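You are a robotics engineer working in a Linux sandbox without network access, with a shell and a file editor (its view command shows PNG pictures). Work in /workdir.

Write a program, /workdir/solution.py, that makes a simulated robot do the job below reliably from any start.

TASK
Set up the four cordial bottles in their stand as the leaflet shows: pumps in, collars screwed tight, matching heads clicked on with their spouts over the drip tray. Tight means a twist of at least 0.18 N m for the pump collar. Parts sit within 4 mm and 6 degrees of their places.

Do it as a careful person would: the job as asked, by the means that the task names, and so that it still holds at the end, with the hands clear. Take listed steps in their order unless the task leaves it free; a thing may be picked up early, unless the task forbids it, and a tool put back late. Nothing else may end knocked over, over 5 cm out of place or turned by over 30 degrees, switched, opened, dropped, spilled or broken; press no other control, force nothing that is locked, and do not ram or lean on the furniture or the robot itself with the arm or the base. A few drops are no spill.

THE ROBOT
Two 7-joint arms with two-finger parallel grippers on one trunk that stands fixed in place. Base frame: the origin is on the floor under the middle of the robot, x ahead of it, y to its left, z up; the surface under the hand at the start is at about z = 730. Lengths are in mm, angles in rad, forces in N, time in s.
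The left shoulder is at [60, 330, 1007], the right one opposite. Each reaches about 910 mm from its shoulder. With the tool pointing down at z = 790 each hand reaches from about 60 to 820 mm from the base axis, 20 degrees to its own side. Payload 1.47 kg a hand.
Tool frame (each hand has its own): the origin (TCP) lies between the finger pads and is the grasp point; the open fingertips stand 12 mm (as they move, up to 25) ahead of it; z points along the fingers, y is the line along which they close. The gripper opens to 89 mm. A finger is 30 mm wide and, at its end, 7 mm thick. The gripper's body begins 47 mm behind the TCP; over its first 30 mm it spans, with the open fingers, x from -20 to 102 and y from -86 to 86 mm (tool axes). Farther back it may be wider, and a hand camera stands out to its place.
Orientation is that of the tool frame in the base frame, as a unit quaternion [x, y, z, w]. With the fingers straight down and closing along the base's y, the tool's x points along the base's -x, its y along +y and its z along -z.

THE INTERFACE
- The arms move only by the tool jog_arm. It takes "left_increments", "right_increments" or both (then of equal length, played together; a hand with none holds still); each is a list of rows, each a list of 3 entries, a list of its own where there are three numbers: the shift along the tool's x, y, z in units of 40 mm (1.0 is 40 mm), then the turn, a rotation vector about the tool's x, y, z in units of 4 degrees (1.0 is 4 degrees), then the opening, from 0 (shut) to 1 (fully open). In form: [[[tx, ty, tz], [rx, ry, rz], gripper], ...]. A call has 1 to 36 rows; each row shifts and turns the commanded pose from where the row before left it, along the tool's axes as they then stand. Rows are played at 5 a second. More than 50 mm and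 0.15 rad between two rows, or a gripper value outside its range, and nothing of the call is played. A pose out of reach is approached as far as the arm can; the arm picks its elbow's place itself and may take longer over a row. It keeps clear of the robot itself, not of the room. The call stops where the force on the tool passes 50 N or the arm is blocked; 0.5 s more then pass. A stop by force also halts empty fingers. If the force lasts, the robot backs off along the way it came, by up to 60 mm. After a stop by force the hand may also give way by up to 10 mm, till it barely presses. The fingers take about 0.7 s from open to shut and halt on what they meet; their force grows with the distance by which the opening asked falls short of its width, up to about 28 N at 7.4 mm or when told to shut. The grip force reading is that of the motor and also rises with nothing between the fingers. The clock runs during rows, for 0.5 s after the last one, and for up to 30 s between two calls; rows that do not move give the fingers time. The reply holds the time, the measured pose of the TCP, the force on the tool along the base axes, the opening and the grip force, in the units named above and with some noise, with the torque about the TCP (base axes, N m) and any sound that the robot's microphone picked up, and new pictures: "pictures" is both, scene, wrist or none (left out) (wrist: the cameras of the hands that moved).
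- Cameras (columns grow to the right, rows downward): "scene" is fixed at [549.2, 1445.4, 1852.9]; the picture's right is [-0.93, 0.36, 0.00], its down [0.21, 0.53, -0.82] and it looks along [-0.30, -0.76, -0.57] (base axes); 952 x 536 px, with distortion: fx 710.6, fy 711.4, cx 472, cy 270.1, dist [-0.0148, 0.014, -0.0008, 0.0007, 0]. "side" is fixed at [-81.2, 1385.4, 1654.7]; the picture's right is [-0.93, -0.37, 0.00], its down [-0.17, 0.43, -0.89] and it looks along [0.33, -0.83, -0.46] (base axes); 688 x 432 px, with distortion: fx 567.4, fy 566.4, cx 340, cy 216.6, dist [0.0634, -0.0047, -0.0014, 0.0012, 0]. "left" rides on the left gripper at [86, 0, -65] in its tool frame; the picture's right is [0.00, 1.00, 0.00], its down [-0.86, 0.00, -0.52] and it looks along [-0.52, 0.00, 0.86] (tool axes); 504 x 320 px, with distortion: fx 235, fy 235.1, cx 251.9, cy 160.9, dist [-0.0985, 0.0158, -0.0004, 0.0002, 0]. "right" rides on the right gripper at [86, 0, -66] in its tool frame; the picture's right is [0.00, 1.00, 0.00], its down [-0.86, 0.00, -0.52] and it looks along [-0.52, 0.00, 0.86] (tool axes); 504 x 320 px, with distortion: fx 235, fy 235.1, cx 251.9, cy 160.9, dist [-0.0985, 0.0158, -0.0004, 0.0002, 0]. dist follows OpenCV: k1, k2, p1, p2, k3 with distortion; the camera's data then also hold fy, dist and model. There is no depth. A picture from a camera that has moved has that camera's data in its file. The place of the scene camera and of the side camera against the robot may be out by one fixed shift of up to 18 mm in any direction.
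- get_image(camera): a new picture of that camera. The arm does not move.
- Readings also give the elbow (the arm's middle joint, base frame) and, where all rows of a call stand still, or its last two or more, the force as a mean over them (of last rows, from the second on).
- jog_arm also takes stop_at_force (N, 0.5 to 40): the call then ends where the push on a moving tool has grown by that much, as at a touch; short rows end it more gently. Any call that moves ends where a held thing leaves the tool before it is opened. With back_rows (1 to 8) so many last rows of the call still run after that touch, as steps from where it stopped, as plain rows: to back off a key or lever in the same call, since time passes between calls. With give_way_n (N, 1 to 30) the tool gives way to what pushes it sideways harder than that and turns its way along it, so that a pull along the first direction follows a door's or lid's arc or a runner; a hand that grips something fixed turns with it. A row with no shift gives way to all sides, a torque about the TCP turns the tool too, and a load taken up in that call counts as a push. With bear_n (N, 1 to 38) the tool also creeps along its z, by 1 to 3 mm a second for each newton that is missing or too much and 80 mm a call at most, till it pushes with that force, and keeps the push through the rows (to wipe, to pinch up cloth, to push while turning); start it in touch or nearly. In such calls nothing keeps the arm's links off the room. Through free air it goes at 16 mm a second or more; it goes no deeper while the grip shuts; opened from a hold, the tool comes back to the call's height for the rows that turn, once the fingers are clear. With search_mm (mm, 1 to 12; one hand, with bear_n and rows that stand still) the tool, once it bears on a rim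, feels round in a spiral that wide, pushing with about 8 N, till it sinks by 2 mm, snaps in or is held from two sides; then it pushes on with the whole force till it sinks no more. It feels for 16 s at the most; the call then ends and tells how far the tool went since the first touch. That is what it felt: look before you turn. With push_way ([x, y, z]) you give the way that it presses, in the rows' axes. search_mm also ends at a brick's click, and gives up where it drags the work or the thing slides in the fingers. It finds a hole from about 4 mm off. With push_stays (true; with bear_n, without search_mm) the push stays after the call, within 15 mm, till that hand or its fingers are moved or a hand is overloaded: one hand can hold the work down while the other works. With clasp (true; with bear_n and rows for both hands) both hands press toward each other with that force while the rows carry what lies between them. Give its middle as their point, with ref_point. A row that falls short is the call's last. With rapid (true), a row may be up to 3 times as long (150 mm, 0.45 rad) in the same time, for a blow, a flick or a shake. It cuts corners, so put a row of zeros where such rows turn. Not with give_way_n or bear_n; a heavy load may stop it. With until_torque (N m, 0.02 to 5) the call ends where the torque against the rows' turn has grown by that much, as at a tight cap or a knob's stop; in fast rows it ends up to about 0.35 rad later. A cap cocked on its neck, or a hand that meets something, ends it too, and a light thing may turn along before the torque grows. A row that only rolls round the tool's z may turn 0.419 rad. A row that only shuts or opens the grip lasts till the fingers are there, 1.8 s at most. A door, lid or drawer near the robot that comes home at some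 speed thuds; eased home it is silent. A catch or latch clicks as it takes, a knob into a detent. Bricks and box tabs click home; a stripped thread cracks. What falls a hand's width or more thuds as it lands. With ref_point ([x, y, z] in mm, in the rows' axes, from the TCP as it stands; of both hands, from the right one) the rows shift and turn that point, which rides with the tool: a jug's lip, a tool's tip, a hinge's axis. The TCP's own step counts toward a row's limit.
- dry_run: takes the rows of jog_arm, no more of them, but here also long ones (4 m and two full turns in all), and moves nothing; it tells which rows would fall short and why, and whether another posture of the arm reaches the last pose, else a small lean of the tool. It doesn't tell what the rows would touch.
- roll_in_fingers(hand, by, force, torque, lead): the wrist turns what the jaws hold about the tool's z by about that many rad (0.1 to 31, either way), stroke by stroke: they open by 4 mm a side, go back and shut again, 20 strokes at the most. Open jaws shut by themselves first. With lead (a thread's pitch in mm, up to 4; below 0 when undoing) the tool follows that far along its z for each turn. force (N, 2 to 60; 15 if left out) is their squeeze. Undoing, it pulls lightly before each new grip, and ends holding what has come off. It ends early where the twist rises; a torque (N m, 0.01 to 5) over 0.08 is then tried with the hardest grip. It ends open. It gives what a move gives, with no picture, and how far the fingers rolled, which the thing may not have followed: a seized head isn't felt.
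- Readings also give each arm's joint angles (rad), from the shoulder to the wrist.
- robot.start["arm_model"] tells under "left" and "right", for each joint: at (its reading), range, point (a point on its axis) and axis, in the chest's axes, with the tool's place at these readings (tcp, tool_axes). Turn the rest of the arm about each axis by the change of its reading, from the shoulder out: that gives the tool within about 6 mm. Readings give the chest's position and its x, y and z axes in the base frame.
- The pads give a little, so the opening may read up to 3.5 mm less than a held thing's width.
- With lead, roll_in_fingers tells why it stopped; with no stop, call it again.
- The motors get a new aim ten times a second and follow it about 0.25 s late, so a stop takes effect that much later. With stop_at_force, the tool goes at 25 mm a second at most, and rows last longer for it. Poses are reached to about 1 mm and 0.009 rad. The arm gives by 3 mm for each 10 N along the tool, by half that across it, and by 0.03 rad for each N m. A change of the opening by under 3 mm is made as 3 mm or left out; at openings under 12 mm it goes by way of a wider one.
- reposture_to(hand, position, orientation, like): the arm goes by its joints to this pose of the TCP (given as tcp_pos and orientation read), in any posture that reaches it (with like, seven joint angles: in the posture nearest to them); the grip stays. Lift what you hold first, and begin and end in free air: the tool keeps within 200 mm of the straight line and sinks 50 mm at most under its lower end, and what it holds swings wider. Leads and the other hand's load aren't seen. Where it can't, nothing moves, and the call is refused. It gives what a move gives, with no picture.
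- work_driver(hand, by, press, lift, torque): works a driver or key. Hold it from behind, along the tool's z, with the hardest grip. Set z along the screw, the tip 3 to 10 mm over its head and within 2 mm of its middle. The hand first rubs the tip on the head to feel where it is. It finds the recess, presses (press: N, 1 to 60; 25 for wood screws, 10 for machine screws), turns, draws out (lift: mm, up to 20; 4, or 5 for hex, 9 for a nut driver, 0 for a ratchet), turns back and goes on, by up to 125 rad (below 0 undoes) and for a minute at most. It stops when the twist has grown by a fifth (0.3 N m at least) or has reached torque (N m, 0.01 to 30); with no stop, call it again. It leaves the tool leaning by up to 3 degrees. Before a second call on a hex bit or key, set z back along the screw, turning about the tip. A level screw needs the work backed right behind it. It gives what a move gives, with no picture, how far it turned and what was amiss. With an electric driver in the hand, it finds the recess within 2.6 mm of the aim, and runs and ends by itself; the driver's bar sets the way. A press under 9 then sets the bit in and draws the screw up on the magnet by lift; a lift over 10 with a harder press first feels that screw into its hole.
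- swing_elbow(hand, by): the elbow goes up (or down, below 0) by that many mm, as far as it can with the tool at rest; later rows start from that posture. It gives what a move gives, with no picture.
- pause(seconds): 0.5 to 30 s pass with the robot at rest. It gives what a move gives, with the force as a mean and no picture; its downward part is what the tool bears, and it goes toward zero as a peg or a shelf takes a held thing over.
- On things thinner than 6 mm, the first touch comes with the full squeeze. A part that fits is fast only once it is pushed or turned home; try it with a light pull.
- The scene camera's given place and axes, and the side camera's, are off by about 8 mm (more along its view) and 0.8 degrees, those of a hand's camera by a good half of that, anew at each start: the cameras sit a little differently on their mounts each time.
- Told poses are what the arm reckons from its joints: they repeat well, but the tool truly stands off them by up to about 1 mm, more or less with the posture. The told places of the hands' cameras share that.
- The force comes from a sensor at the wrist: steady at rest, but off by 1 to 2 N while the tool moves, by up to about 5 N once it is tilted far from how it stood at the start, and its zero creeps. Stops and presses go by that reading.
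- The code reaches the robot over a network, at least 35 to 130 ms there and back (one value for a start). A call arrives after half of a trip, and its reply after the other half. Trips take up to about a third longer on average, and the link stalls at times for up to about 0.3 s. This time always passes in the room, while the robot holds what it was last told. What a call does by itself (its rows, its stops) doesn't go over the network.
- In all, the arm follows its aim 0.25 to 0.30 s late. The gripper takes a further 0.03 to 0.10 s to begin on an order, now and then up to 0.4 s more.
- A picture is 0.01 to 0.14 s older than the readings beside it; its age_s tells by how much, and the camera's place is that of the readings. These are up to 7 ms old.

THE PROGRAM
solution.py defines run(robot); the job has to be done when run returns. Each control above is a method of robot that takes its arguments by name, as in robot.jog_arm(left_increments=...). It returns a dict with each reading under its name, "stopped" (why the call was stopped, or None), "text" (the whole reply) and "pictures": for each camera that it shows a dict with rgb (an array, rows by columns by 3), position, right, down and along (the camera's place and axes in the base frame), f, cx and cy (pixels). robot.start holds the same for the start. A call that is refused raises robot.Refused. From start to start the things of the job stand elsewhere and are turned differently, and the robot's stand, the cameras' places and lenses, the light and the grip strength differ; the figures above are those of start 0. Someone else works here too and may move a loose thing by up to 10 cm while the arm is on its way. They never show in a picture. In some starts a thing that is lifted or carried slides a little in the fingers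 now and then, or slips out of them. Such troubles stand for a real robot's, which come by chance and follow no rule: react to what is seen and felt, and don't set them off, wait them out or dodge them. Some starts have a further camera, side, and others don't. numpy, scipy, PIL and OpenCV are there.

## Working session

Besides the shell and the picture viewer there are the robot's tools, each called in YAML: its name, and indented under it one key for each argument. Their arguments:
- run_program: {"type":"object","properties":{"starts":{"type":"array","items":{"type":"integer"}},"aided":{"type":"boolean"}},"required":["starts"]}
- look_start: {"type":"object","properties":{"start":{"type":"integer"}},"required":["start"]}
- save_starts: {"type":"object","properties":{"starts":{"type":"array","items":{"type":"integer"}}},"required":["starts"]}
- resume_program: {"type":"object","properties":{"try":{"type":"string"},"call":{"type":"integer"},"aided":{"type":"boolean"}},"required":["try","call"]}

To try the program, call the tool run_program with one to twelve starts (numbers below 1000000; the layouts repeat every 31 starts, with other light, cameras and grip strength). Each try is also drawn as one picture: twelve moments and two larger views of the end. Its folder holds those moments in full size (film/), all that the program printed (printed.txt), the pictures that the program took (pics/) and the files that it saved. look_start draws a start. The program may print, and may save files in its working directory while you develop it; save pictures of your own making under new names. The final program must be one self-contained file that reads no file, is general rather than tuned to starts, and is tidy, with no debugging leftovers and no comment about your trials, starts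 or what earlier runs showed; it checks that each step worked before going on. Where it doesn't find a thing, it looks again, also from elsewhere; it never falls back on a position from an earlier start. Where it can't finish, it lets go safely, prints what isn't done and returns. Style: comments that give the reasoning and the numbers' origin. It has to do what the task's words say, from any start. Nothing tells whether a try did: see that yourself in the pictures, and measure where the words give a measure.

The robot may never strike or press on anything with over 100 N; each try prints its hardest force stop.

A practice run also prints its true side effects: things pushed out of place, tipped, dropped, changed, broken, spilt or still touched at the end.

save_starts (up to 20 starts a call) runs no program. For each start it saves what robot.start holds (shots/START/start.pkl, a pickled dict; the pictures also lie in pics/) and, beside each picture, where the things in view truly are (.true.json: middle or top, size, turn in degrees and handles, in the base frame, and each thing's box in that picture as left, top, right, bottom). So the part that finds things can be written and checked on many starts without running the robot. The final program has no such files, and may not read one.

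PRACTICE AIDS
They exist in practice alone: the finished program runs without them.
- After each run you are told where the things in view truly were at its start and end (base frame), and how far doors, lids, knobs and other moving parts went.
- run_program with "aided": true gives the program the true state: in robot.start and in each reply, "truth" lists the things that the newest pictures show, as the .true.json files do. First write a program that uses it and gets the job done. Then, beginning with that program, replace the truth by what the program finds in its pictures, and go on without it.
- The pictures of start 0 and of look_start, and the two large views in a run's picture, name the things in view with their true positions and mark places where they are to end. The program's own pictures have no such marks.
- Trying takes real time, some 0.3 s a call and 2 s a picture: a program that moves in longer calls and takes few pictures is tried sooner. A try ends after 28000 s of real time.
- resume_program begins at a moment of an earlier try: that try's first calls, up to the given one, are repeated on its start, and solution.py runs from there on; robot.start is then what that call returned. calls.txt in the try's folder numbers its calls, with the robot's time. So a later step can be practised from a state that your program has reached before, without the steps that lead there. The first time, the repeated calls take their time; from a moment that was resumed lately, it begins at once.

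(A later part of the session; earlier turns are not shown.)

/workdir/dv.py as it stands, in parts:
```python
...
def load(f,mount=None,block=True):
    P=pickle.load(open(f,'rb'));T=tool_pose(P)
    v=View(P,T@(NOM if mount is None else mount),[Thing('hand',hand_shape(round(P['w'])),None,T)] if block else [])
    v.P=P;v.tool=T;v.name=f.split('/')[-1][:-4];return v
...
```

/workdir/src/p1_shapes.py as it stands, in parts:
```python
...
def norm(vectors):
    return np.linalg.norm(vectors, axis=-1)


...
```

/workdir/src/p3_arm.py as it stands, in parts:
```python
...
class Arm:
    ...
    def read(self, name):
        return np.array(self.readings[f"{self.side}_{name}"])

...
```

run_program:
  starts: [259,260,261,262,263,264,265,266,267,268,269,270]

```text
start 259: the program ran to its end; ended at 1209 s after 614 calls; force stops 0; side effects: none; picture: runs/031_start259/film.png
truly, at the start (base frame, mm): bottle stand middle [512.0, 130.0, 758.0], turned -90.0 degrees; cordial bottle middle [503.0, 488.0, 807.0], turned -107.0 degrees; pump middle [600.0, -87.0, 825.0], turned -90.0 degrees; cordial bottle middle [397.0, 554.0, 807.0], turned 92.0 degrees; pump middle [600.0, -149.0, 825.0], turned -90.0 degrees; cordial bottle middle [484.0, 346.0, 807.0], turned 121.0 degrees; pump middle [600.0, -211.0, 825.0], turned -90.0 degrees; cordial bottle middle [360.0, 386.0, 807.0], turned 110.0 degrees; pump middle [600.0, -273.0, 825.0], turned -90.0 degrees; pump collar middle [369.0, -11.0, 739.0], turned 160.0 degrees; pump head middle [402.0, -147.0, 748.0], turned -90.0 degrees; pump collar middle [532.0, -95.0, 745.0], turned 168.0 degrees; pump head middle [541.0, -325.0, 742.0], turned -106.0 degrees; pump collar middle [485.0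, -183.0, 745.0], turned -156.0 degrees; pump head middle [453.0, -89.0, 748.0], turned -84.0 degrees; pump collar middle [457.0, -325.0, 744.0], turned -87.0 degrees
truly, at the end (base frame, mm): bottle stand middle [513.0, 130.0, 758.0], turned -90.0 degrees; cordial bottle middle [540.0, 235.0, 817.0], turned 178.0 degrees; pump middle [540.0, 25.0, 847.0], turned -91.0 degrees; cordial bottle middle [540.0, 165.0, 817.0], turned -2.0 degrees; pump middle [541.0, 235.0, 847.0], turned -53.0 degrees; cordial bottle middle [540.0, 95.0, 817.0], turned -2.0 degrees; pump middle [540.0, 165.0, 847.0], turned -42.0 degrees; cordial bottle middle [540.0, 25.0, 817.0], turned 88.0 degrees; pump middle [540.0, 94.0, 847.0], turned -61.0 degrees; pump collar middle [540.0, 25.0, 883.0], turned 169.0 degrees; pump head middle [518.0, 235.0, 929.0], turned -90.0 degrees; pump collar middle [540.0, 95.0, 883.0], turned -79.0 degrees; pump head middle [517.0, 166.0, 929.0], turned -91.0 degrees; pump collar middle [540.0, 235.0, 883.0], turned -133.0 degrees; pump head middle [518.0, 94.0, 930.0], turned -90.0 degrees; pump collar middle [540.0, 165.0, 883.0], turned 26.0 degrees

start 260: the program ran to its end; ended at 1585 s after 719 calls; force stops 0; side effects: none; picture: runs/031_start260/film.png
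truly, at the start (base frame, mm): bottle stand middle [440.0, 121.0, 758.0], turned 171.0 degrees; cordial bottle middle [470.0, 440.0, 807.0], turned -120.0 degrees; pump middle [550.0, -137.0, 825.0], turned -90.0 degrees; cordial bottle middle [302.0, 357.0, 807.0], turned -62.0 degrees; pump middle [550.0, -199.0, 825.0], turned -90.0 degrees; cordial bottle middle [343.0, 479.0, 807.0], turned 129.0 degrees; pump middle [550.0, -261.0, 825.0], turned -90.0 degrees; cordial bottle middle [473.0, 327.0, 807.0], turned -91.0 degrees; pump middle [550.0, -323.0, 825.0], turned -90.0 degrees; pump collar middle [449.0, -203.0, 745.0], turned -91.0 degrees; pump head middle [369.0, -176.0, 748.0], turned 101.0 degrees; pump collar middle [277.0, -161.0, 743.0], turned 120.0 degrees; pump head middle [353.0, -374.0, 748.0], turned 19.0 degrees; pump collar middle [486.0, -264.0, 745.0], turned -93.0 degrees; pump head middle [342.0, -261.0, 748.0], turned -69.0 degrees; pump collar middle [432.0, -348.0, 745.0], turned 58.0 degrees
truly, at the end (base frame, mm): bottle stand middle [441.0, 121.0, 758.0], turned 171.0 degrees; cordial bottle middle [540.0, 77.0, 817.0], turned -101.0 degrees; pump middle [333.0, 112.0, 847.0], turned -67.0 degrees; cordial bottle middle [471.0, 88.0, 817.0], turned 79.0 degrees; pump middle [402.0, 99.0, 847.0], turned -52.0 degrees; cordial bottle middle [402.0, 100.0, 817.0], turned 79.0 degrees; pump middle [540.0, 77.0, 847.0], turned -73.0 degrees; cordial bottle middle [333.0, 112.0, 817.0], turned -101.0 degrees; pump middle [471.0, 88.0, 847.0], turned -69.0 degrees; pump collar middle [540.0, 77.0, 883.0], turned -63.0 degrees; pump head middle [544.0, 99.0, 929.0], turned 171.0 degrees; pump collar middle [333.0, 112.0, 883.0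], turned -120.0 degrees; pump head middle [475.0, 110.0, 930.0], turned 171.0 degrees; pump collar middle [471.0, 88.0, 883.0], turned 44.0 degrees; pump head middle [406.0, 122.0, 929.0], turned 171.0 degrees; pump collar middle [402.0, 100.0, 883.0], turned 133.0 degrees
Looking round again: the green bottle has slipped out of the fingers.
Looking round again: no green bottle is to be seen.

start 261: the program ran to its end; ended at 1436 s after 704 calls; force stops 0; side effects: none; picture: runs/031_start261/film.png
truly, at the start (base frame, mm): bottle stand middle [481.0, 126.0, 758.0], turned -88.0 degrees; cordial bottle middle [520.0, 446.0, 807.0], turned -64.0 degrees; pump middle [600.0, -87.0, 825.0], turned -90.0 degrees; cordial bottle middle [462.0, 530.0, 807.0], turned 83.0 degrees; pump middle [600.0, -149.0, 825.0], turned -90.0 degrees; cordial bottle middle [551.0, 329.0, 807.0], turned 129.0 degrees; pump middle [600.0, -211.0, 825.0], turned -90.0 degrees; cordial bottle middle [371.0, 346.0, 807.0], turned -52.0 degrees; pump middle [600.0, -273.0, 825.0], turned -90.0 degrees; pump collar middle [654.0, -150.0, 743.0], turned 48.0 degrees; pump head middle [487.0, -193.0, 748.0], turned -160.0 degrees; pump collar middle [349.0, -222.0, 745.0], turned 141.0 degrees; pump head middle [345.0, -312.0, 748.0], turned -90.0 degrees; pump collar middle [414.0, -248.0, 745.0], turned 2.0 degrees; pump head middle [405.0, -90.0, 748.0], turned 81.0 degrees; pump collar middle [549.0, -291.0, 745.0], turned -93.0 degrees
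truly, at the end (base frame, mm): bottle stand middle [481.0, 126.0, 758.0], turned -88.0 degrees; cordial bottle middle [504.0, 232.0, 817.0], turned -179.0 degrees; pump middle [510.0, 92.0, 847.0], turned -63.0 degrees; cordial bottle middle [507.0, 162.0, 817.0], turned 1.0 degrees; pump middle [512.0, 23.0, 847.0], turned -67.0 degrees; cordial bottle middle [510.0, 92.0, 817.0], turned 1.0 degrees; pump middle [503.0, 232.0, 847.0], turned -58.0 degrees; cordial bottle middle [512.0, 22.0, 817.0], turned -90.0 degrees; pump middle [506.0, 163.0, 847.0], turned -64.0 degrees; pump collar middle [512.0, 22.0, 883.0], turned 119.0 degrees; pump head middle [481.0, 231.0, 929.0], turned -88.0 degrees; pump collar middle [507.0, 162.0, 883.0], turned 167.0 degrees; pump head middle [483.0, 162.0, 929.0], turned -87.0 degrees; pump collar middle [504.0, 232.0, 883.0], turned 44.0 degrees; pump head middle [487.0, 91.0, 929.0], turned -87.0 degrees; pump collar middle [510.0, 93.0, 883.0], turned -82.0 degrees
Looking round again: the collar is not where it was.
Looking round again: the fingers did not close on the yellow head.

start 262: the program ran to its end; ended at 1590 s after 778 calls; force stops 0; side effects: none; picture: runs/031_start262/film.png
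truly, at the start (base frame, mm): bottle stand middle [478.0, 28.0, 758.0], turned 15.0 degrees; cordial bottle middle [519.0, 300.0, 807.0], turned -168.0 degrees; pump middle [600.0, -187.0, 825.0], turned -90.0 degrees; cordial bottle middle [446.0, 442.0, 807.0], turned 10.0 degrees; pump middle [600.0, -249.0, 825.0], turned -90.0 degrees; cordial bottle middle [425.0, 149.0, 756.0], turned 57.0 degrees; pump middle [600.0, -311.0, 825.0], turned -90.0 degrees; cordial bottle middle [366.0, 384.0, 807.0], turned 20.0 degrees; pump middle [600.0, -373.0, 825.0], turned -90.0 degrees; pump collar middle [500.0, -178.0, 745.0], turned -90.0 degrees; pump head middle [402.0, -247.0, 748.0], turned -90.0 degrees; pump collar middle [332.0, -186.0, 743.0], turned 53.0 degrees; pump head middle [373.0, -413.0, 748.0], turned 5.0 degrees; pump collar middle [399.0, -120.0, 739.0], turned -100.0 degrees; pump head middle [548.0, -254.0, 748.0], turned -172.0 degrees; pump collar middle [500.0, -382.0, 745.0], turned -90.0 degrees
truly, at the end (base frame, mm): bottle stand middle [479.0, 28.0, 758.0], turned 15.0 degrees; cordial bottle middle [371.0, 28.0, 817.0], turned -166.0 degrees; pump middle [505.0, 65.0, 847.0], turned -72.0 degrees; cordial bottle middle [438.0, 46.0, 817.0], turned 13.0 degrees; pump middle [574.0, 82.0, 847.0], turned -56.0 degrees; cordial bottle middle [506.0, 64.0, 817.0], turned 13.0 degrees; pump middle [370.0, 28.0, 847.0], turned -34.0 degrees; cordial bottle middle [573.0, 82.0, 817.0], turned 14.0 degrees; pump middle [438.0, 46.0, 847.0], turned -41.0 degrees; pump collar middle [573.0, 82.0, 883.0], turned -68.0 degrees; pump head middle [376.0, 6.0, 929.0], turned 15.0 degrees; pump collar middle [438.0, 46.0, 883.0], turned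 -180.0 degrees; pump head middle [444.0, 25.0, 929.0], turned 15.0 degrees; pump collar middle [371.0, 28.0, 883.0], turned -90.0 degrees; pump head middle [511.0, 43.0, 929.0], turned 15.0 degrees; pump collar middle [506.0, 64.0, 883.0], turned -6.0 degrees
Looking round again: the teal bottle has slipped out of the fingers.
Looking round again: the teal bottle is not where it was.
Looking round again: the collar is not where it was.

start 263: the program ran to its end; ended at 1279 s after 653 calls; force stops 1, the hardest at 50 N; side effects: none; picture: runs/031_start263/film.png
truly, at the start (base frame, mm): bottle stand middle [527.0, 99.0, 758.0], turned 168.0 degrees; cordial bottle middle [491.0, 416.0, 807.0], turned -139.0 degrees; pump middle [655.0, -92.0, 825.0], turned -90.0 degrees; cordial bottle middle [435.0, 554.0, 807.0], turned -94.0 degrees; pump middle [655.0, -154.0, 825.0], turned -90.0 degrees; cordial bottle middle [555.0, 317.0, 807.0], turned -111.0 degrees; pump middle [655.0, -216.0, 825.0], turned -90.0 degrees; cordial bottle middle [588.0, 401.0, 807.0], turned 12.0 degrees; pump middle [655.0, -278.0, 825.0], turned -90.0 degrees; pump collar middle [525.0, -70.0, 745.0], turned 94.0 degrees; pump head middle [503.0, -187.0, 748.0], turned 137.0 degrees; pump collar middle [587.0, -69.0, 745.0], turned -160.0 degrees; pump head middle [418.0, -288.0, 748.0], turned -46.0 degrees; pump collar middle [579.0, -265.0, 745.0], turned 104.0 degrees; pump head middle [439.0, -77.0, 748.0], turned 17.0 degrees; pump collar middle [508.0, -288.0, 745.0], turned -177.0 degrees
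truly, at the end (base frame, mm): bottle stand middle [527.0, 99.0, 758.0], turned 168.0 degrees; cordial bottle middle [625.0, 50.0, 817.0], turned 167.0 degrees; pump middle [419.0, 93.0, 847.0], turned -75.0 degrees; cordial bottle middle [556.0, 64.0, 817.0], turned -103.0 degrees; pump middle [487.0, 79.0, 847.0], turned -60.0 degrees; cordial bottle middle [487.0, 79.0, 817.0], turned 167.0 degrees; pump middle [624.0, 50.0, 847.0], turned -75.0 degrees; cordial bottle middle [419.0, 93.0, 817.0], turned -13.0 degrees; pump middle [556.0, 65.0, 847.0], turned -47.0 degrees; pump collar middle [625.0, 50.0, 883.0], turned 106.0 degrees; pump head middle [629.0, 73.0, 929.0], turned 168.0 degrees; pump collar middle [487.0, 79.0, 883.0], turned -163.0 degrees; pump head middle [561.0, 87.0, 930.0], turned 168.0 degrees; pump collar middle [419.0, 93.0, 883.0], turned 11.0 degrees; pump head middle [492.0, 101.0, 929.0], turned 168.0 degrees; pump collar middle [556.0, 64.0, 883.0], turned -149.0 degrees
Looking round again: the yellow head did not stay in its seat.

start 264: the program ran to its end; ended at 1359 s after 651 calls; force stops 0; side effects: none; picture: runs/031_start264/film.png
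truly, at the start (base frame, mm): bottle stand middle [430.0, 34.0, 758.0], turned -90.0 degrees; cordial bottle middle [304.0, 433.0, 807.0], turned -113.0 degrees; pump middle [550.0, -187.0, 825.0], turned -90.0 degrees; cordial bottle middle [501.0, 316.0, 807.0], turned 86.0 degrees; pump middle [550.0, -249.0, 825.0], turned -90.0 degrees; cordial bottle middle [462.0, 420.0, 807.0], turned -116.0 degrees; pump middle [550.0, -311.0, 825.0], turned -90.0 degrees; cordial bottle middle [304.0, 264.0, 807.0], turned 131.0 degrees; pump middle [550.0, -373.0, 825.0], turned -90.0 degrees; pump collar middle [601.0, -338.0, 743.0], turned -54.0 degrees; pump head middle [502.0, -328.0, 748.0], turned 3.0 degrees; pump collar middle [385.0, -166.0, 745.0], turned 117.0 degrees; pump head middle [303.0, -423.0, 748.0], turned -11.0 degrees; pump collar middle [450.0, -314.0, 745.0], turned -90.0 degrees; pump head middle [506.0, -162.0, 748.0], turned 178.0 degrees; pump collar middle [522.0, -433.0, 743.0], turned 140.0 degrees
truly, at the end (base frame, mm): bottle stand middle [430.0, 34.0, 758.0], turned -90.0 degrees; cordial bottle middle [458.0, 140.0, 817.0], turned -1.0 degrees; pump middle [459.0, 0.0, 847.0], turned -65.0 degrees; cordial bottle middle [458.0, 69.0, 817.0], turned -1.0 degrees; pump middle [458.0, 139.0, 847.0], turned -42.0 degrees; cordial bottle middle [458.0, -1.0, 817.0], turned 178.0 degrees; pump middle [459.0, -70.0, 847.0], turned -71.0 degrees; cordial bottle middle [458.0, -71.0, 817.0], turned 89.0 degrees; pump middle [458.0, 69.0, 847.0], turned -47.0 degrees; pump collar middle [458.0, -1.0, 883.0], turned -12.0 degrees; pump head middle [435.0, 139.0, 929.0], turned -90.0 degrees; pump collar middle [458.0, 140.0, 883.0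], turned 132.0 degrees; pump head middle [435.0, 69.0, 929.0], turned -90.0 degrees; pump collar middle [458.0, 69.0, 883.0], turned 84.0 degrees; pump head middle [436.0, 0.0, 929.0], turned -90.0 degrees; pump collar middle [458.0, -71.0, 883.0], turned -89.0 degrees
Looking round again: the collar is not where it was.

start 265: the program ran to its end; ended at 1513 s after 776 calls; force stops 0; side effects: none; picture: runs/031_start265/film.png
truly, at the start (base frame, mm): bottle stand middle [640.0, 75.0, 758.0], turned -174.0 degrees; cordial bottle middle [664.0, 421.0, 807.0], turned -43.0 degrees; pump middle [752.0, -119.0, 825.0], turned -95.0 degrees; cordial bottle middle [592.0, 503.0, 807.0], turned -11.0 degrees; pump middle [747.0, -180.0, 825.0], turned -95.0 degrees; cordial bottle middle [653.0, 315.0, 807.0], turned -35.0 degrees; pump middle [741.0, -242.0, 825.0], turned -95.0 degrees; cordial bottle middle [507.0, 330.0, 807.0], turned 13.0 degrees; pump middle [735.0, -304.0, 825.0], turned -95.0 degrees; pump collar middle [694.0, -232.0, 745.0], turned -111.0 degrees; pump head middle [550.0, -160.0, 748.0], turned -95.0 degrees; pump collar middle [682.0, -145.0, 745.0], turned 111.0 degrees; pump head middle [505.0, -302.0, 748.0], turned 96.0 degrees; pump collar middle [594.0, -217.0, 745.0], turned -93.0 degrees; pump head middle [510.0, -94.0, 748.0], turned 168.0 degrees; pump collar middle [599.0, -291.0, 745.0], turned 96.0 degrees
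truly, at the end (base frame, mm): bottle stand middle [603.0, 91.0, 758.0], turned -154.0 degrees; cordial bottle middle [710.0, 112.0, 817.0], turned -155.0 degrees; pump middle [521.0, 20.0, 847.0], turned -76.0 degrees; cordial bottle middle [647.0, 81.0, 817.0], turned 24.0 degrees; pump middle [584.0, 50.0, 847.0], turned -52.0 degrees; cordial bottle middle [584.0, 51.0, 817.0], turned 24.0 degrees; pump middle [710.0, 112.0, 847.0], turned -75.0 degrees; cordial bottle middle [521.0, 21.0, 817.0], turned 25.0 degrees; pump middle [646.0, 81.0, 847.0], turned -65.0 degrees; pump collar middle [584.0, 51.0, 883.0], turned -32.0 degrees; pump head middle [700.0, 133.0, 929.0], turned -154.0 degrees; pump collar middle [521.0, 21.0, 883.0], turned 5.0 degrees; pump head middle [636.0, 101.0, 929.0], turned -153.0 degrees; pump collar middle [710.0, 112.0, 883.0], turned -69.0 degrees; pump head middle [574.0, 71.0, 929.0], turned -154.0 degrees; pump collar middle [647.0, 81.0, 883.0], turned 130.0 degrees
Looking round again: the collar has slipped out of the fingers.

start 266: the program ran to its end; ended at 1212 s after 611 calls; force stops 0; side effects: none; picture: runs/031_start266/film.png
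truly, at the start (base frame, mm): bottle stand middle [516.0, 30.0, 758.0], turned -89.0 degrees; cordial bottle middle [326.0, 305.0, 805.0], turned 52.0 degrees; pump middle [585.0, -216.0, 825.0], turned -92.0 degrees; cordial bottle middle [347.0, 398.0, 807.0], turned 169.0 degrees; pump middle [582.0, -278.0, 825.0], turned -92.0 degrees; cordial bottle middle [533.0, 245.0, 807.0], turned 156.0 degrees; pump middle [580.0, -340.0, 825.0], turned -92.0 degrees; cordial bottle middle [491.0, 331.0, 807.0], turned 18.0 degrees; pump middle [578.0, -402.0, 825.0], turned -92.0 degrees; pump collar middle [485.0, -203.0, 745.0], turned -92.0 degrees; pump head middle [344.0, -96.0, 742.0], turned -176.0 degrees; pump collar middle [492.0, -267.0, 745.0], turned -35.0 degrees; pump head middle [319.0, -406.0, 748.0], turned -102.0 degrees; pump collar middle [480.0, -339.0, 745.0], turned -92.0 degrees; pump head middle [388.0, -203.0, 748.0], turned -92.0 degrees; pump collar middle [472.0, -400.0, 745.0], turned -69.0 degrees
truly, at the end (base frame, mm): bottle stand middle [516.0, 30.0, 758.0], turned -89.0 degrees; cordial bottle middle [541.0, 136.0, 817.0], turned 89.0 degrees; pump middle [544.0, -4.0, 847.0], turned -74.0 degrees; cordial bottle middle [543.0, 66.0, 817.0], turned 90.0 degrees; pump middle [541.0, 136.0, 847.0], turned -52.0 degrees; cordial bottle middle [544.0, -3.0, 817.0], turned 91.0 degrees; pump middle [546.0, -74.0, 847.0], turned -66.0 degrees; cordial bottle middle [546.0, -74.0, 817.0], turned -1.0 degrees; pump middle [542.0, 66.0, 847.0], turned -43.0 degrees; pump collar middle [541.0, 136.0, 883.0], turned -68.0 degrees; pump head middle [518.0, 136.0, 929.0], turned -89.0 degrees; pump collar middle [546.0, -74.0, 883.0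], turned -145.0 degrees; pump head middle [519.0, 65.0, 929.0], turned -89.0 degrees; pump collar middle [544.0, -3.0, 883.0], turned -1.0 degrees; pump head middle [522.0, -5.0, 929.0], turned -88.0 degrees; pump collar middle [543.0, 66.0, 883.0], turned 31.0 degrees

start 267: the program ran to its end; ended at 1271 s after 603 calls; force stops 0; side effects: none; picture: runs/031_start267/film.png
truly, at the start (base frame, mm): bottle stand middle [469.0, 78.0, 758.0], turned -89.0 degrees; cordial bottle middle [403.0, 504.0, 807.0], turned 85.0 degrees; pump middle [600.0, -137.0, 825.0], turned -90.0 degrees; cordial bottle middle [396.0, 406.0, 807.0], turned -14.0 degrees; pump middle [600.0, -199.0, 825.0], turned -90.0 degrees; cordial bottle middle [359.0, 317.0, 807.0], turned 1.0 degrees; pump middle [600.0, -261.0, 825.0], turned -90.0 degrees; cordial bottle middle [505.0, 397.0, 807.0], turned 88.0 degrees; pump middle [600.0, -323.0, 825.0], turned -90.0 degrees; pump collar middle [536.0, -142.0, 745.0], turned -23.0 degrees; pump head middle [366.0, -219.0, 748.0], turned 83.0 degrees; pump collar middle [460.0, -141.0, 745.0], turned 132.0 degrees; pump head middle [329.0, -341.0, 742.0], turned 178.0 degrees; pump collar middle [517.0, -261.0, 745.0], turned 109.0 degrees; pump head middle [380.0, -121.0, 748.0], turned 123.0 degrees; pump collar middle [549.0, -322.0, 745.0], turned 178.0 degrees
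truly, at the end (base frame, mm): bottle stand middle [469.0, 78.0, 758.0], turned -89.0 degrees; cordial bottle middle [495.0, 183.0, 817.0], turned 0.0 degrees; pump middle [498.0, -26.0, 847.0], turned -71.0 degrees; cordial bottle middle [496.0, 113.0, 817.0], turned -90.0 degrees; pump middle [496.0, 113.0, 847.0], turned -48.0 degrees; cordial bottle middle [496.0, 43.0, 817.0], turned -91.0 degrees; pump middle [495.0, 183.0, 847.0], turned -27.0 degrees; cordial bottle middle [497.0, -27.0, 817.0], turned 90.0 degrees; pump middle [496.0, 44.0, 847.0], turned -40.0 degrees; pump collar middle [496.0, 43.0, 883.0], turned 92.0 degrees; pump head middle [472.0, 183.0, 929.0], turned -89.0 degrees; pump collar middle [495.0, 183.0, 883.0], turned 143.0 degrees; pump head middle [473.0, 113.0, 929.0], turned -90.0 degrees; pump collar middle [496.0, 113.0, 883.0], turned -1.0 degrees; pump head middle [473.0, 43.0, 929.0], turned -89.0 degrees; pump collar middle [497.0, -27.0, 883.0], turned -173.0 degrees

start 268: the program ran to its end; ended at 1225 s after 618 calls; force stops 0; side effects: none; picture: runs/031_start268/film.png
truly, at the start (base frame, mm): bottle stand middle [502.0, 26.0, 758.0], turned -92.0 degrees; cordial bottle middle [510.0, 343.0, 807.0], turned -167.0 degrees; pump middle [595.0, -211.0, 825.0], turned -88.0 degrees; cordial bottle middle [384.0, 432.0, 807.0], turned -156.0 degrees; pump middle [597.0, -273.0, 825.0], turned -88.0 degrees; cordial bottle middle [512.0, 238.0, 807.0], turned 135.0 degrees; pump middle [599.0, -335.0, 825.0], turned -88.0 degrees; cordial bottle middle [395.0, 312.0, 807.0], turned 76.0 degrees; pump middle [601.0, -397.0, 825.0], turned -88.0 degrees; pump collar middle [499.0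, -334.0, 745.0], turned 140.0 degrees; pump head middle [357.0, -120.0, 742.0], turned -115.0 degrees; pump collar middle [497.0, -273.0, 745.0], turned -88.0 degrees; pump head middle [403.0, -408.0, 748.0], turned -88.0 degrees; pump collar middle [348.0, -349.0, 745.0], turned -40.0 degrees; pump head middle [414.0, -222.0, 748.0], turned 120.0 degrees; pump collar middle [521.0, -395.0, 745.0], turned 12.0 degrees
truly, at the end (base frame, mm): bottle stand middle [502.0, 26.0, 758.0], turned -92.0 degrees; cordial bottle middle [534.0, 131.0, 817.0], turned 86.0 degrees; pump middle [533.0, 130.0, 847.0], turned -41.0 degrees; cordial bottle middle [531.0, 60.0, 817.0], turned 85.0 degrees; pump middle [528.0, -10.0, 847.0], turned -74.0 degrees; cordial bottle middle [528.0, -10.0, 817.0], turned 86.0 degrees; pump middle [525.0, -80.0, 847.0], turned -40.0 degrees; cordial bottle middle [525.0, -79.0, 817.0], turned 86.0 degrees; pump middle [531.0, 61.0, 847.0], turned -45.0 degrees; pump collar middle [531.0, 60.0, 883.0], turned 116.0 degrees; pump head middle [511.0, 131.0, 929.0], turned -92.0 degrees; pump collar middle [534.0, 131.0, 883.0], turned -112.0 degrees; pump head middle [508.0, 62.0, 929.0], turned -92.0 degrees; pump collar middle [525.0, -79.0, 883.0], turned -34.0 degrees; pump head middle [505.0, -9.0, 929.0], turned -92.0 degrees; pump collar middle [528.0, -10.0, 883.0], turned -113.0 degrees

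start 269: the program ran to its end; ended at 1316 s after 655 calls; force stops 0; side effects: none; picture: runs/031_start269/film.png
truly, at the start (base frame, mm): bottle stand middle [641.0, 38.0, 758.0], turned -93.0 degrees; cordial bottle middle [494.0, 126.0, 756.0], turned -106.0 degrees; pump middle [750.0, -187.0, 825.0], turned -90.0 degrees; cordial bottle middle [538.0, 398.0, 807.0], turned 165.0 degrees; pump middle [750.0, -249.0, 825.0], turned -90.0 degrees; cordial bottle middle [583.0, 270.0, 807.0], turned -178.0 degrees; pump middle [750.0, -311.0, 825.0], turned -90.0 degrees; cordial bottle middle [639.0, 359.0, 807.0], turned -151.0 degrees; pump middle [750.0, -373.0, 825.0], turned -90.0 degrees; pump collar middle [653.0, -158.0, 745.0], turned 22.0 degrees; pump head middle [489.0, -225.0, 748.0], turned -99.0 degrees; pump collar middle [674.0, -298.0, 745.0], turned -153.0 degrees; pump head middle [534.0, -394.0, 748.0], turned 44.0 degrees; pump collar middle [477.0, -164.0, 743.0], turned 138.0 degrees; pump head middle [668.0, -230.0, 748.0], turned 65.0 degrees; pump collar middle [629.0, -402.0, 745.0], turned 106.0 degrees
truly, at the end (base frame, mm): bottle stand middle [634.0, 55.0, 758.0], turned -93.0 degrees; cordial bottle middle [667.0, 158.0, 817.0], turned 85.0 degrees; pump middle [667.0, 159.0, 847.0], turned -71.0 degrees; cordial bottle middle [664.0, 88.0, 817.0], turned 85.0 degrees; pump middle [664.0, 89.0, 847.0], turned -75.0 degrees; cordial bottle middle [660.0, 18.0, 817.0], turned 85.0 degrees; pump middle [656.0, -51.0, 847.0], turned -79.0 degrees; cordial bottle middle [656.0, -51.0, 817.0], turned 176.0 degrees; pump middle [660.0, 18.0, 847.0], turned -57.0 degrees; pump collar middle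 [667.0, 158.0, 883.0], turned 43.0 degrees; pump head middle [644.0, 160.0, 929.0], turned -93.0 degrees; pump collar middle [656.0, -51.0, 883.0], turned 169.0 degrees; pump head middle [641.0, 90.0, 929.0], turned -94.0 degrees; pump collar middle [660.0, 18.0, 883.0], turned -82.0 degrees; pump head middle [638.0, 19.0, 929.0], turned -93.0 degrees; pump collar middle [664.0, 88.0, 883.0], turned 141.0 degrees

start 270: the program ran to its end; ended at 1245 s after 650 calls; force stops 0; side effects: none; picture: runs/031_start270/film.png
truly, at the start (base frame, mm): bottle stand middle [567.0, 121.0, 758.0], turned -170.0 degrees; cordial bottle middle [638.0, 406.0, 807.0], turned -117.0 degrees; pump middle [700.0, -137.0, 825.0], turned -90.0 degrees; cordial bottle middle [459.0, 471.0, 807.0], turned 29.0 degrees; pump middle [700.0, -199.0, 825.0], turned -90.0 degrees; cordial bottle middle [554.0, 289.0, 807.0], turned -70.0 degrees; pump middle [700.0, -261.0, 825.0], turned -90.0 degrees; cordial bottle middle [464.0, 343.0, 807.0], turned -107.0 degrees; pump middle [700.0, -323.0, 825.0], turned -90.0 degrees; pump collar middle [652.0, -131.0, 745.0], turned 167.0 degrees; pump head middle [502.0, -197.0, 748.0], turned -90.0 degrees; pump collar middle [585.0, -191.0, 745.0], turned 103.0 degrees; pump head middle [559.0, -396.0, 742.0], turned -60.0 degrees; pump collar middle [600.0, -264.0, 745.0], turned -90.0 degrees; pump head middle [548.0, -120.0, 748.0], turned -152.0 degrees; pump collar middle [433.0, -324.0, 744.0], turned -3.0 degrees
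truly, at the end (base frame, mm): bottle stand middle [567.0, 121.0, 758.0], turned -170.0 degrees; cordial bottle middle [675.0, 112.0, 817.0], turned -81.0 degrees; pump middle [468.0, 75.0, 847.0], turned -50.0 degrees; cordial bottle middle [607.0, 99.0, 817.0], turned 9.0 degrees; pump middle [675.0, 112.0, 847.0], turned -71.0 degrees; cordial bottle middle [537.0, 88.0, 817.0], turned -81.0 degrees; pump middle [607.0, 100.0, 847.0], turned -69.0 degrees; cordial bottle middle [469.0, 74.0, 817.0], turned -81.0 degrees; pump middle [536.0, 88.0, 847.0], turned -53.0 degrees; pump collar middle [469.0, 74.0, 883.0], turned 171.0 degrees; pump head middle [671.0, 134.0, 929.0], turned -169.0 degrees; pump collar middle [675.0, 112.0, 883.0], turned 123.0 degrees; pump head middle [603.0, 122.0, 929.0], turned -170.0 degrees; pump collar middle [607.0, 99.0, 883.0], turned -85.0 degrees; pump head middle [532.0, 110.0, 929.0], turned -170.0 degrees; pump collar middle [537.0, 88.0, 883.0], turned -178.0 degrees
```

```bash
cd /workdir; ls runs/031_start263 runs/031_start263/film; ls runs/031_start263/pics | tail -24; cat fin.py | head -40
```

```text
runs/031_start263:
calls.txt
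film
film.png
pics
printed.txt
solution.py

runs/031_start263/film:
00_0s.png
01_44s.png
02_97s.png
03_136s.png
04_195s.png
05_278s.png
06_350s.png
07_519s.png
08_762s.png
09_1036s.png
10_1150s.png
11_1279s.png
653_right.json
653_right.png
656_left.json
656_left.png
658_left.json
658_left.png
681_left.json
681_left.png
684_left.json
684_left.png
687_left.json
687_left.png
690_left.json
690_left.png
693_right.json
693_right.png
696_right.json
696_right.png
699_right.json
699_right.png
702_right.json
702_right.png
706_right.json
706_right.png
# final state of the parts in each dev run, against the stand
import glob,pickle,sys,numpy as np
for d in sum([sorted(glob.glob('runs/'+a)) for a in sys.argv[1:]],[]):
    T={}
    for f in sorted(glob.glob(d+'/s0*.pkl'))[-9:]:
        for t in pickle.load(open(f,'rb'))['truth'] or []: T[t['name'],tuple(np.round(np.array(t['centre'])/1))]=t
    T=list(T.values());S=[t for t in T if t['name']=='bottle stand'][-1]
    print(d[5:],' | '.join('%s '%n[-6:]+' '.join('%.1f/%d'%(t['centre'][2],t['tilt']) for t in T if t['name']==n) for n in ('pump head','pump','pump collar')))
```

View /workdir/runs/031_start263/film.png

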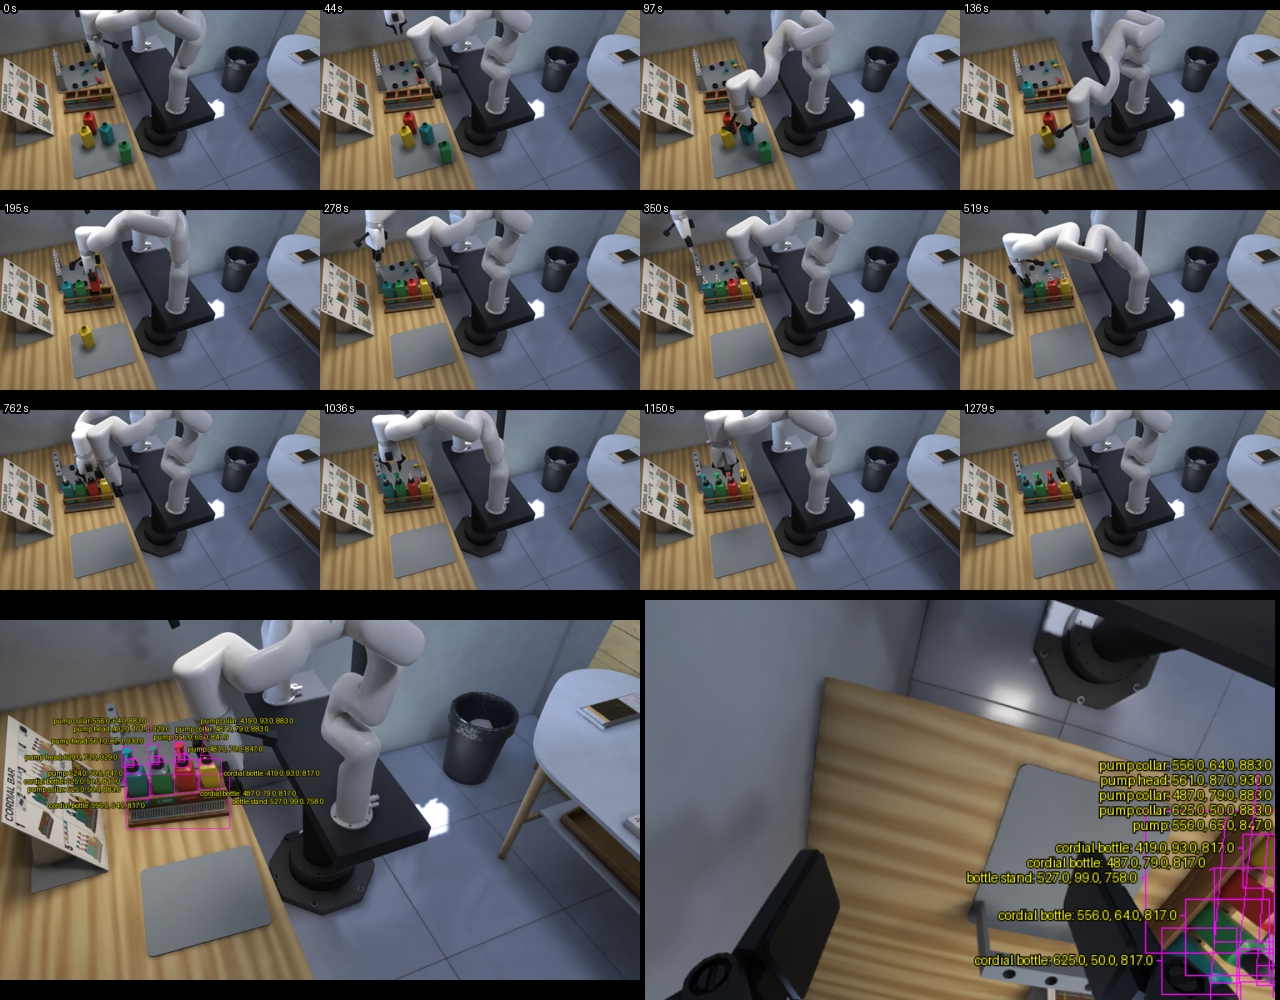

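```bash
cd /workdir; cat runs/031_start263/pics/681_left.json | head -c 700; echo; tail -75 runs/031_start263/calls.txt | cut -c1-170
```

```text
{"position": [326.2, 120.9, 1161.4], "right": [-0.0004, 1.0, -0.001], "down": [0.9328, 0.0007, 0.3603], "along": [0.3603, -0.0009, -0.9328], "f": 235.0, "cx": 251.9, "cy": 160.9, "fy": 235.1, "dist": [-0.0985, 0.0158, -0.0004, 0.0002, 0], "model": "radial", "age_s": 0.084}
579 1149.8 s reposture_to
580 1151.0 s jog_arm
581 1151.8 s jog_arm
582 1156.0 s reposture_to
583 1157.2 s jog_arm
584 1158.0 s jog_arm
585 1163.3 s reposture_to
586 1164.1 s jog_arm
587 1164.9 s jog_arm
588 1170.0 s reposture_to
589 1171.2 s jog_arm
590 1172.0 s jog_arm
591 1176.3 s reposture_to
592 1177.5 s jog_arm
593 1178.3 s jog_arm
594 1179.8 s reposture_to
595 1181.0 s jog_arm
596 1181.9 s jog_arm
597 1184.2 s reposture_to
598 1185.0 s jog_arm
599 1185.8 s jog_arm
600 1187.3 s reposture_to
601 1188.1 s jog_arm
602 1188.9 s jog_arm
603 1197.8 s jog_arm
604 1203.1 s reposture_to
605 1203.9 s jog_arm
606 1206.0 s jog_arm
607 1206.8 s jog_arm
608 1209.9 s jog_arm
609 1210.7 s jog_arm
610 1211.9 s jog_arm
611 1213.5 s jog_arm
612 1214.3 s jog_arm
613 1215.1 s jog_arm
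614 1215.9 s jog_arm
615 1216.7 s jog_arm
616 1217.5 s jog_arm
617 1218.3 s jog_arm
618 1219.2 s jog_arm
619 1220.0 s jog_arm
620 1220.8 s jog_arm
621 1221.6 s jog_arm
622 1222.4 s jog_arm
623 1223.2 s jog_arm
624 1224.0 s jog_arm
625 1225.2 s jog_arm
626 1226.4 s jog_arm
627 1228.9 s reposture_to
628 1230.2 s jog_arm
629 1231.0 s jog_arm
630 1236.8 s reposture_to
631 1238.0 s jog_arm
632 1238.8 s jog_arm
633 1243.0 s reposture_to
634 1244.2 s jog_arm
635 1245.0 s jog_arm
636 1250.3 s reposture_to
637 1251.1 s jog_arm
638 1251.9 s jog_arm
639 1257.1 s reposture_to
640 1258.5 s jog_arm
641 1259.3 s jog_arm
642 1263.5 s reposture_to
643 1264.5 s jog_arm
644 1265.3 s jog_arm
645 1267.7 s reposture_to
646 1269.7 s jog_arm
647 1270.5 s jog_arm
648 1272.8 s reposture_to
649 1273.7 s jog_arm
650 1274.5 s jog_arm
651 1276.5 s reposture_to
652 1278.2 s jog_arm
653 1279.0 s jog_arm
```

```bash
cd /workdir; cat > yh.py <<'E'
# crops of the heads in the last tour: yh.py RUN start:x,y,yaw ...
import sys,glob,json,cv2,numpy as np
run=sys.argv[1];tiles=[]
for a in sys.argv[2:]:
    s,p=a.split(':');x,y,yaw=map(float,p.split(','));c,sn=np.cos(np.radians(yaw)),np.sin(np.radians(yaw))
    W=lambda P:np.array([(x+c*u-sn*v,y+sn*u+c*v,z) for u,v,z in P])
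    pts=W([(u,v,z) for u in(15,125) for v in(-35,45) for z in(870,945)]);mid=pts.mean(0);cand=[]
    fs=sorted(glob.glob(f'runs/{run}_start{s}/pics/*[tf]t.json')+glob.glob(f'runs/{run}_start{s}/pics/*ht.json'),key=lambda f:int(f.split('/')[-1].split('_')[0]))[-9:]
    for f in fs:
        J=json.load(open(f));R=np.array([J['right'],J['down'],J['along']]);L=(pts-J['position'])@R.T
        if L[:,2].min()<50: continue
        px=cv2.projectPoints(L,np.zeros(3),np.zeros(3),np.array([[J['f'],0,J['cx']],[0,J['fy'],J['cy']],[0,0,1]]),np.array(J['dist'],float))[0][:,0]
        if px.min()<0 or px[:,0].max()>504 or px[:,1].mean()>175: continue
        d=mid-J['position'];cand.append((np.hypot(*d[:2])/np.linalg.norm(d)**2,f,px))
    row=[]
    for _,f,px in sorted(cand,key=lambda c:-c[0])[:2]:
        im=cv2.imread(f[:-4]+'png');lo,hi=px.min(0),px.max(0);sz=max(hi-lo)*1.1;c0=(lo+hi)/2-sz/2;k=230/sz
        row.append(cv2.warpAffine(im,np.array([[k,0,-k*c0[0]],[0,k,-k*c0[1]]]),(230,230),flags=cv2.INTER_CUBIC))
    row+=[np.zeros((230,230,3),np.uint8)]*(2-len(row));t=np.hstack(row);cv2.putText(t,s,(4,18),0,0.6,(255,255,255),2);tiles.append(t)
tiles+=[tiles[0]*0]*(-len(tiles)%3)
cv2.imwrite('v/a.png',np.vstack([np.hstack(tiles[i:i+3]) for i in range(0,len(tiles),3)]))
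E
python3 yh.py 031 259:513,130,-90 260:441,121,171 261:481,126,-88 262:479,28,15 263:527,99,168 264:430,34,-90 265:603,91,-154 266:516,30,-89 267:469,78,-89 268:502,26,-92 269:634,55,-93 270:567,121,-170
```

```text
(no output)
```

View /workdir/v/a.png

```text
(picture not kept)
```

```bash
cd /workdir; ls runs/031_start259/pics | wc -l; python3 - <<'E'
s=open('yh.py').read()
s=s.replace("if px.min()<0 or px[:,0].max()>504 or px[:,1].mean()>175: continue","if not(25<px[4:,0].mean()<480 and 15<px[4:,1].mean()<285): continue")
s=s.replace("np.hypot(*d[:2])/np.linalg.norm(d)**2","-abs(px[4:,1].mean()-100)").replace("[-9:]","[-12:]")
open('yh.py','w').write(s)
E
python3 yh.py 031 259:513,130,-90 260:441,121,171 261:481,126,-88 262:479,28,15 263:527,99,168 264:430,34,-90 265:603,91,-154 266:516,30,-89 267:469,78,-89 268:502,26,-92 269:634,55,-93 270:567,121,-170
```

```text
260
```

View /workdir/v/a.png

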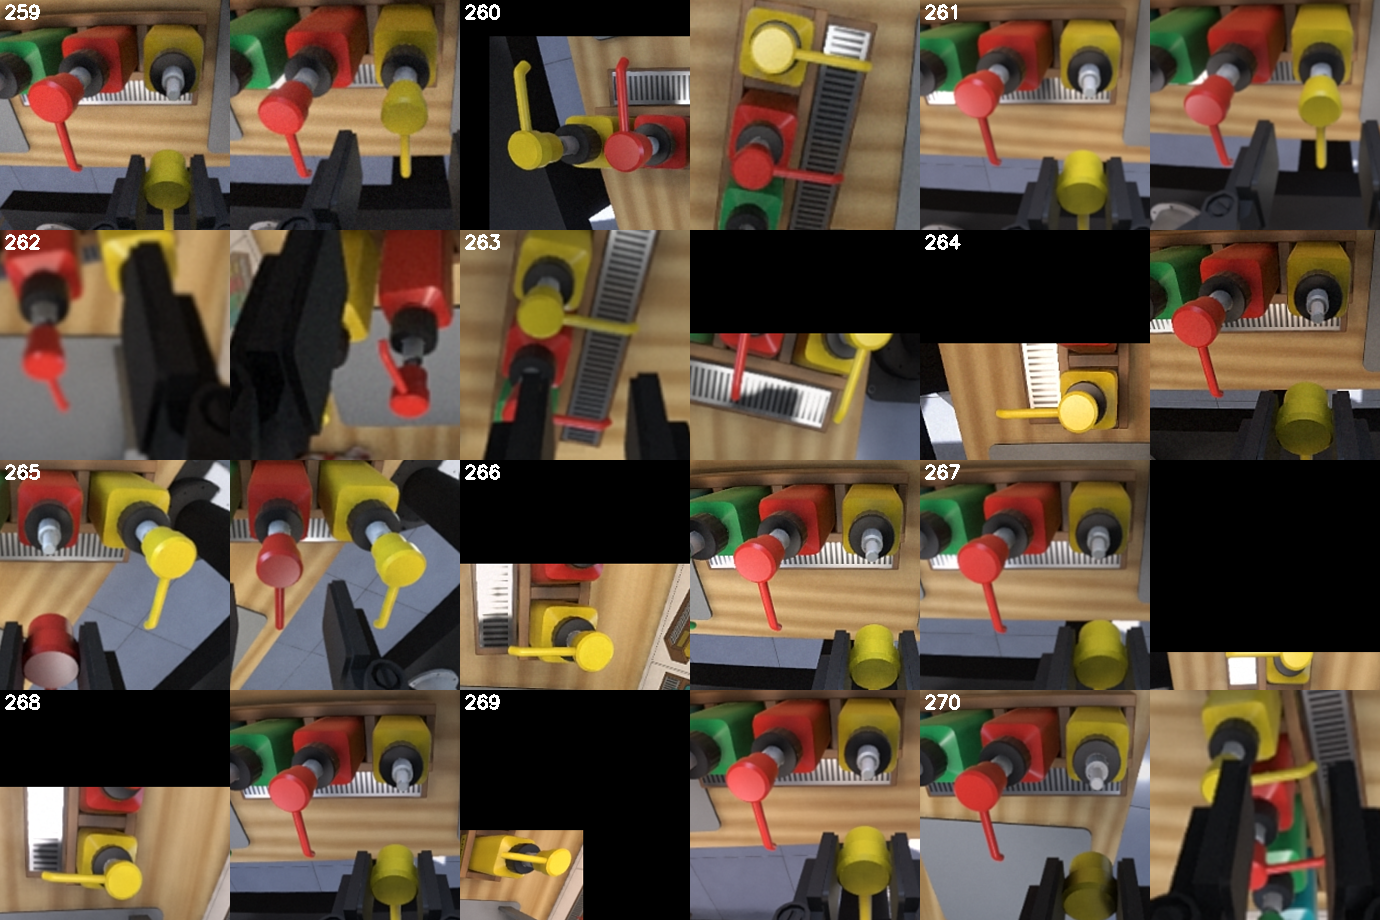

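```bash
cd /workdir; cat > seq.py <<'E'
# seq.py cols scale run:i,i,i ...  (indices into the pictures, negative from the end)
import sys,glob,cv2,numpy as np
cols,k=int(sys.argv[1]),float(sys.argv[2]);T=[]
for a in sys.argv[3:]:
    r,ix=a.split(':');fs=sorted(glob.glob(f'runs/{r}/pics/*t.png'),key=lambda f:int(f.split('/')[-1].split('_')[0]))
    for i in eval('np.r_[%s]'%ix.replace('..',':')):
        im=cv2.resize(cv2.imread(fs[i]),None,fx=k,fy=k,interpolation=cv2.INTER_AREA if k<1 else cv2.INTER_CUBIC);cv2.putText(im,f'{r[9:]} {i} '+fs[i].split('/')[-1][:-4],(4,14),0,0.45,(255,255,255),1);T.append(im)
T+=[T[0]*0]*(-len(T)%cols);cv2.imwrite('v/a.png',np.vstack([np.hstack(T[i:i+cols]) for i in range(0,len(T),cols)]))
E
python3 seq.py 4 0.7 031_start262:-10,-9,-8,-7 031_start267:-10,-9,-8,-7 031_start263:-26..-20,-11,-10
```

```text
(no output)
```

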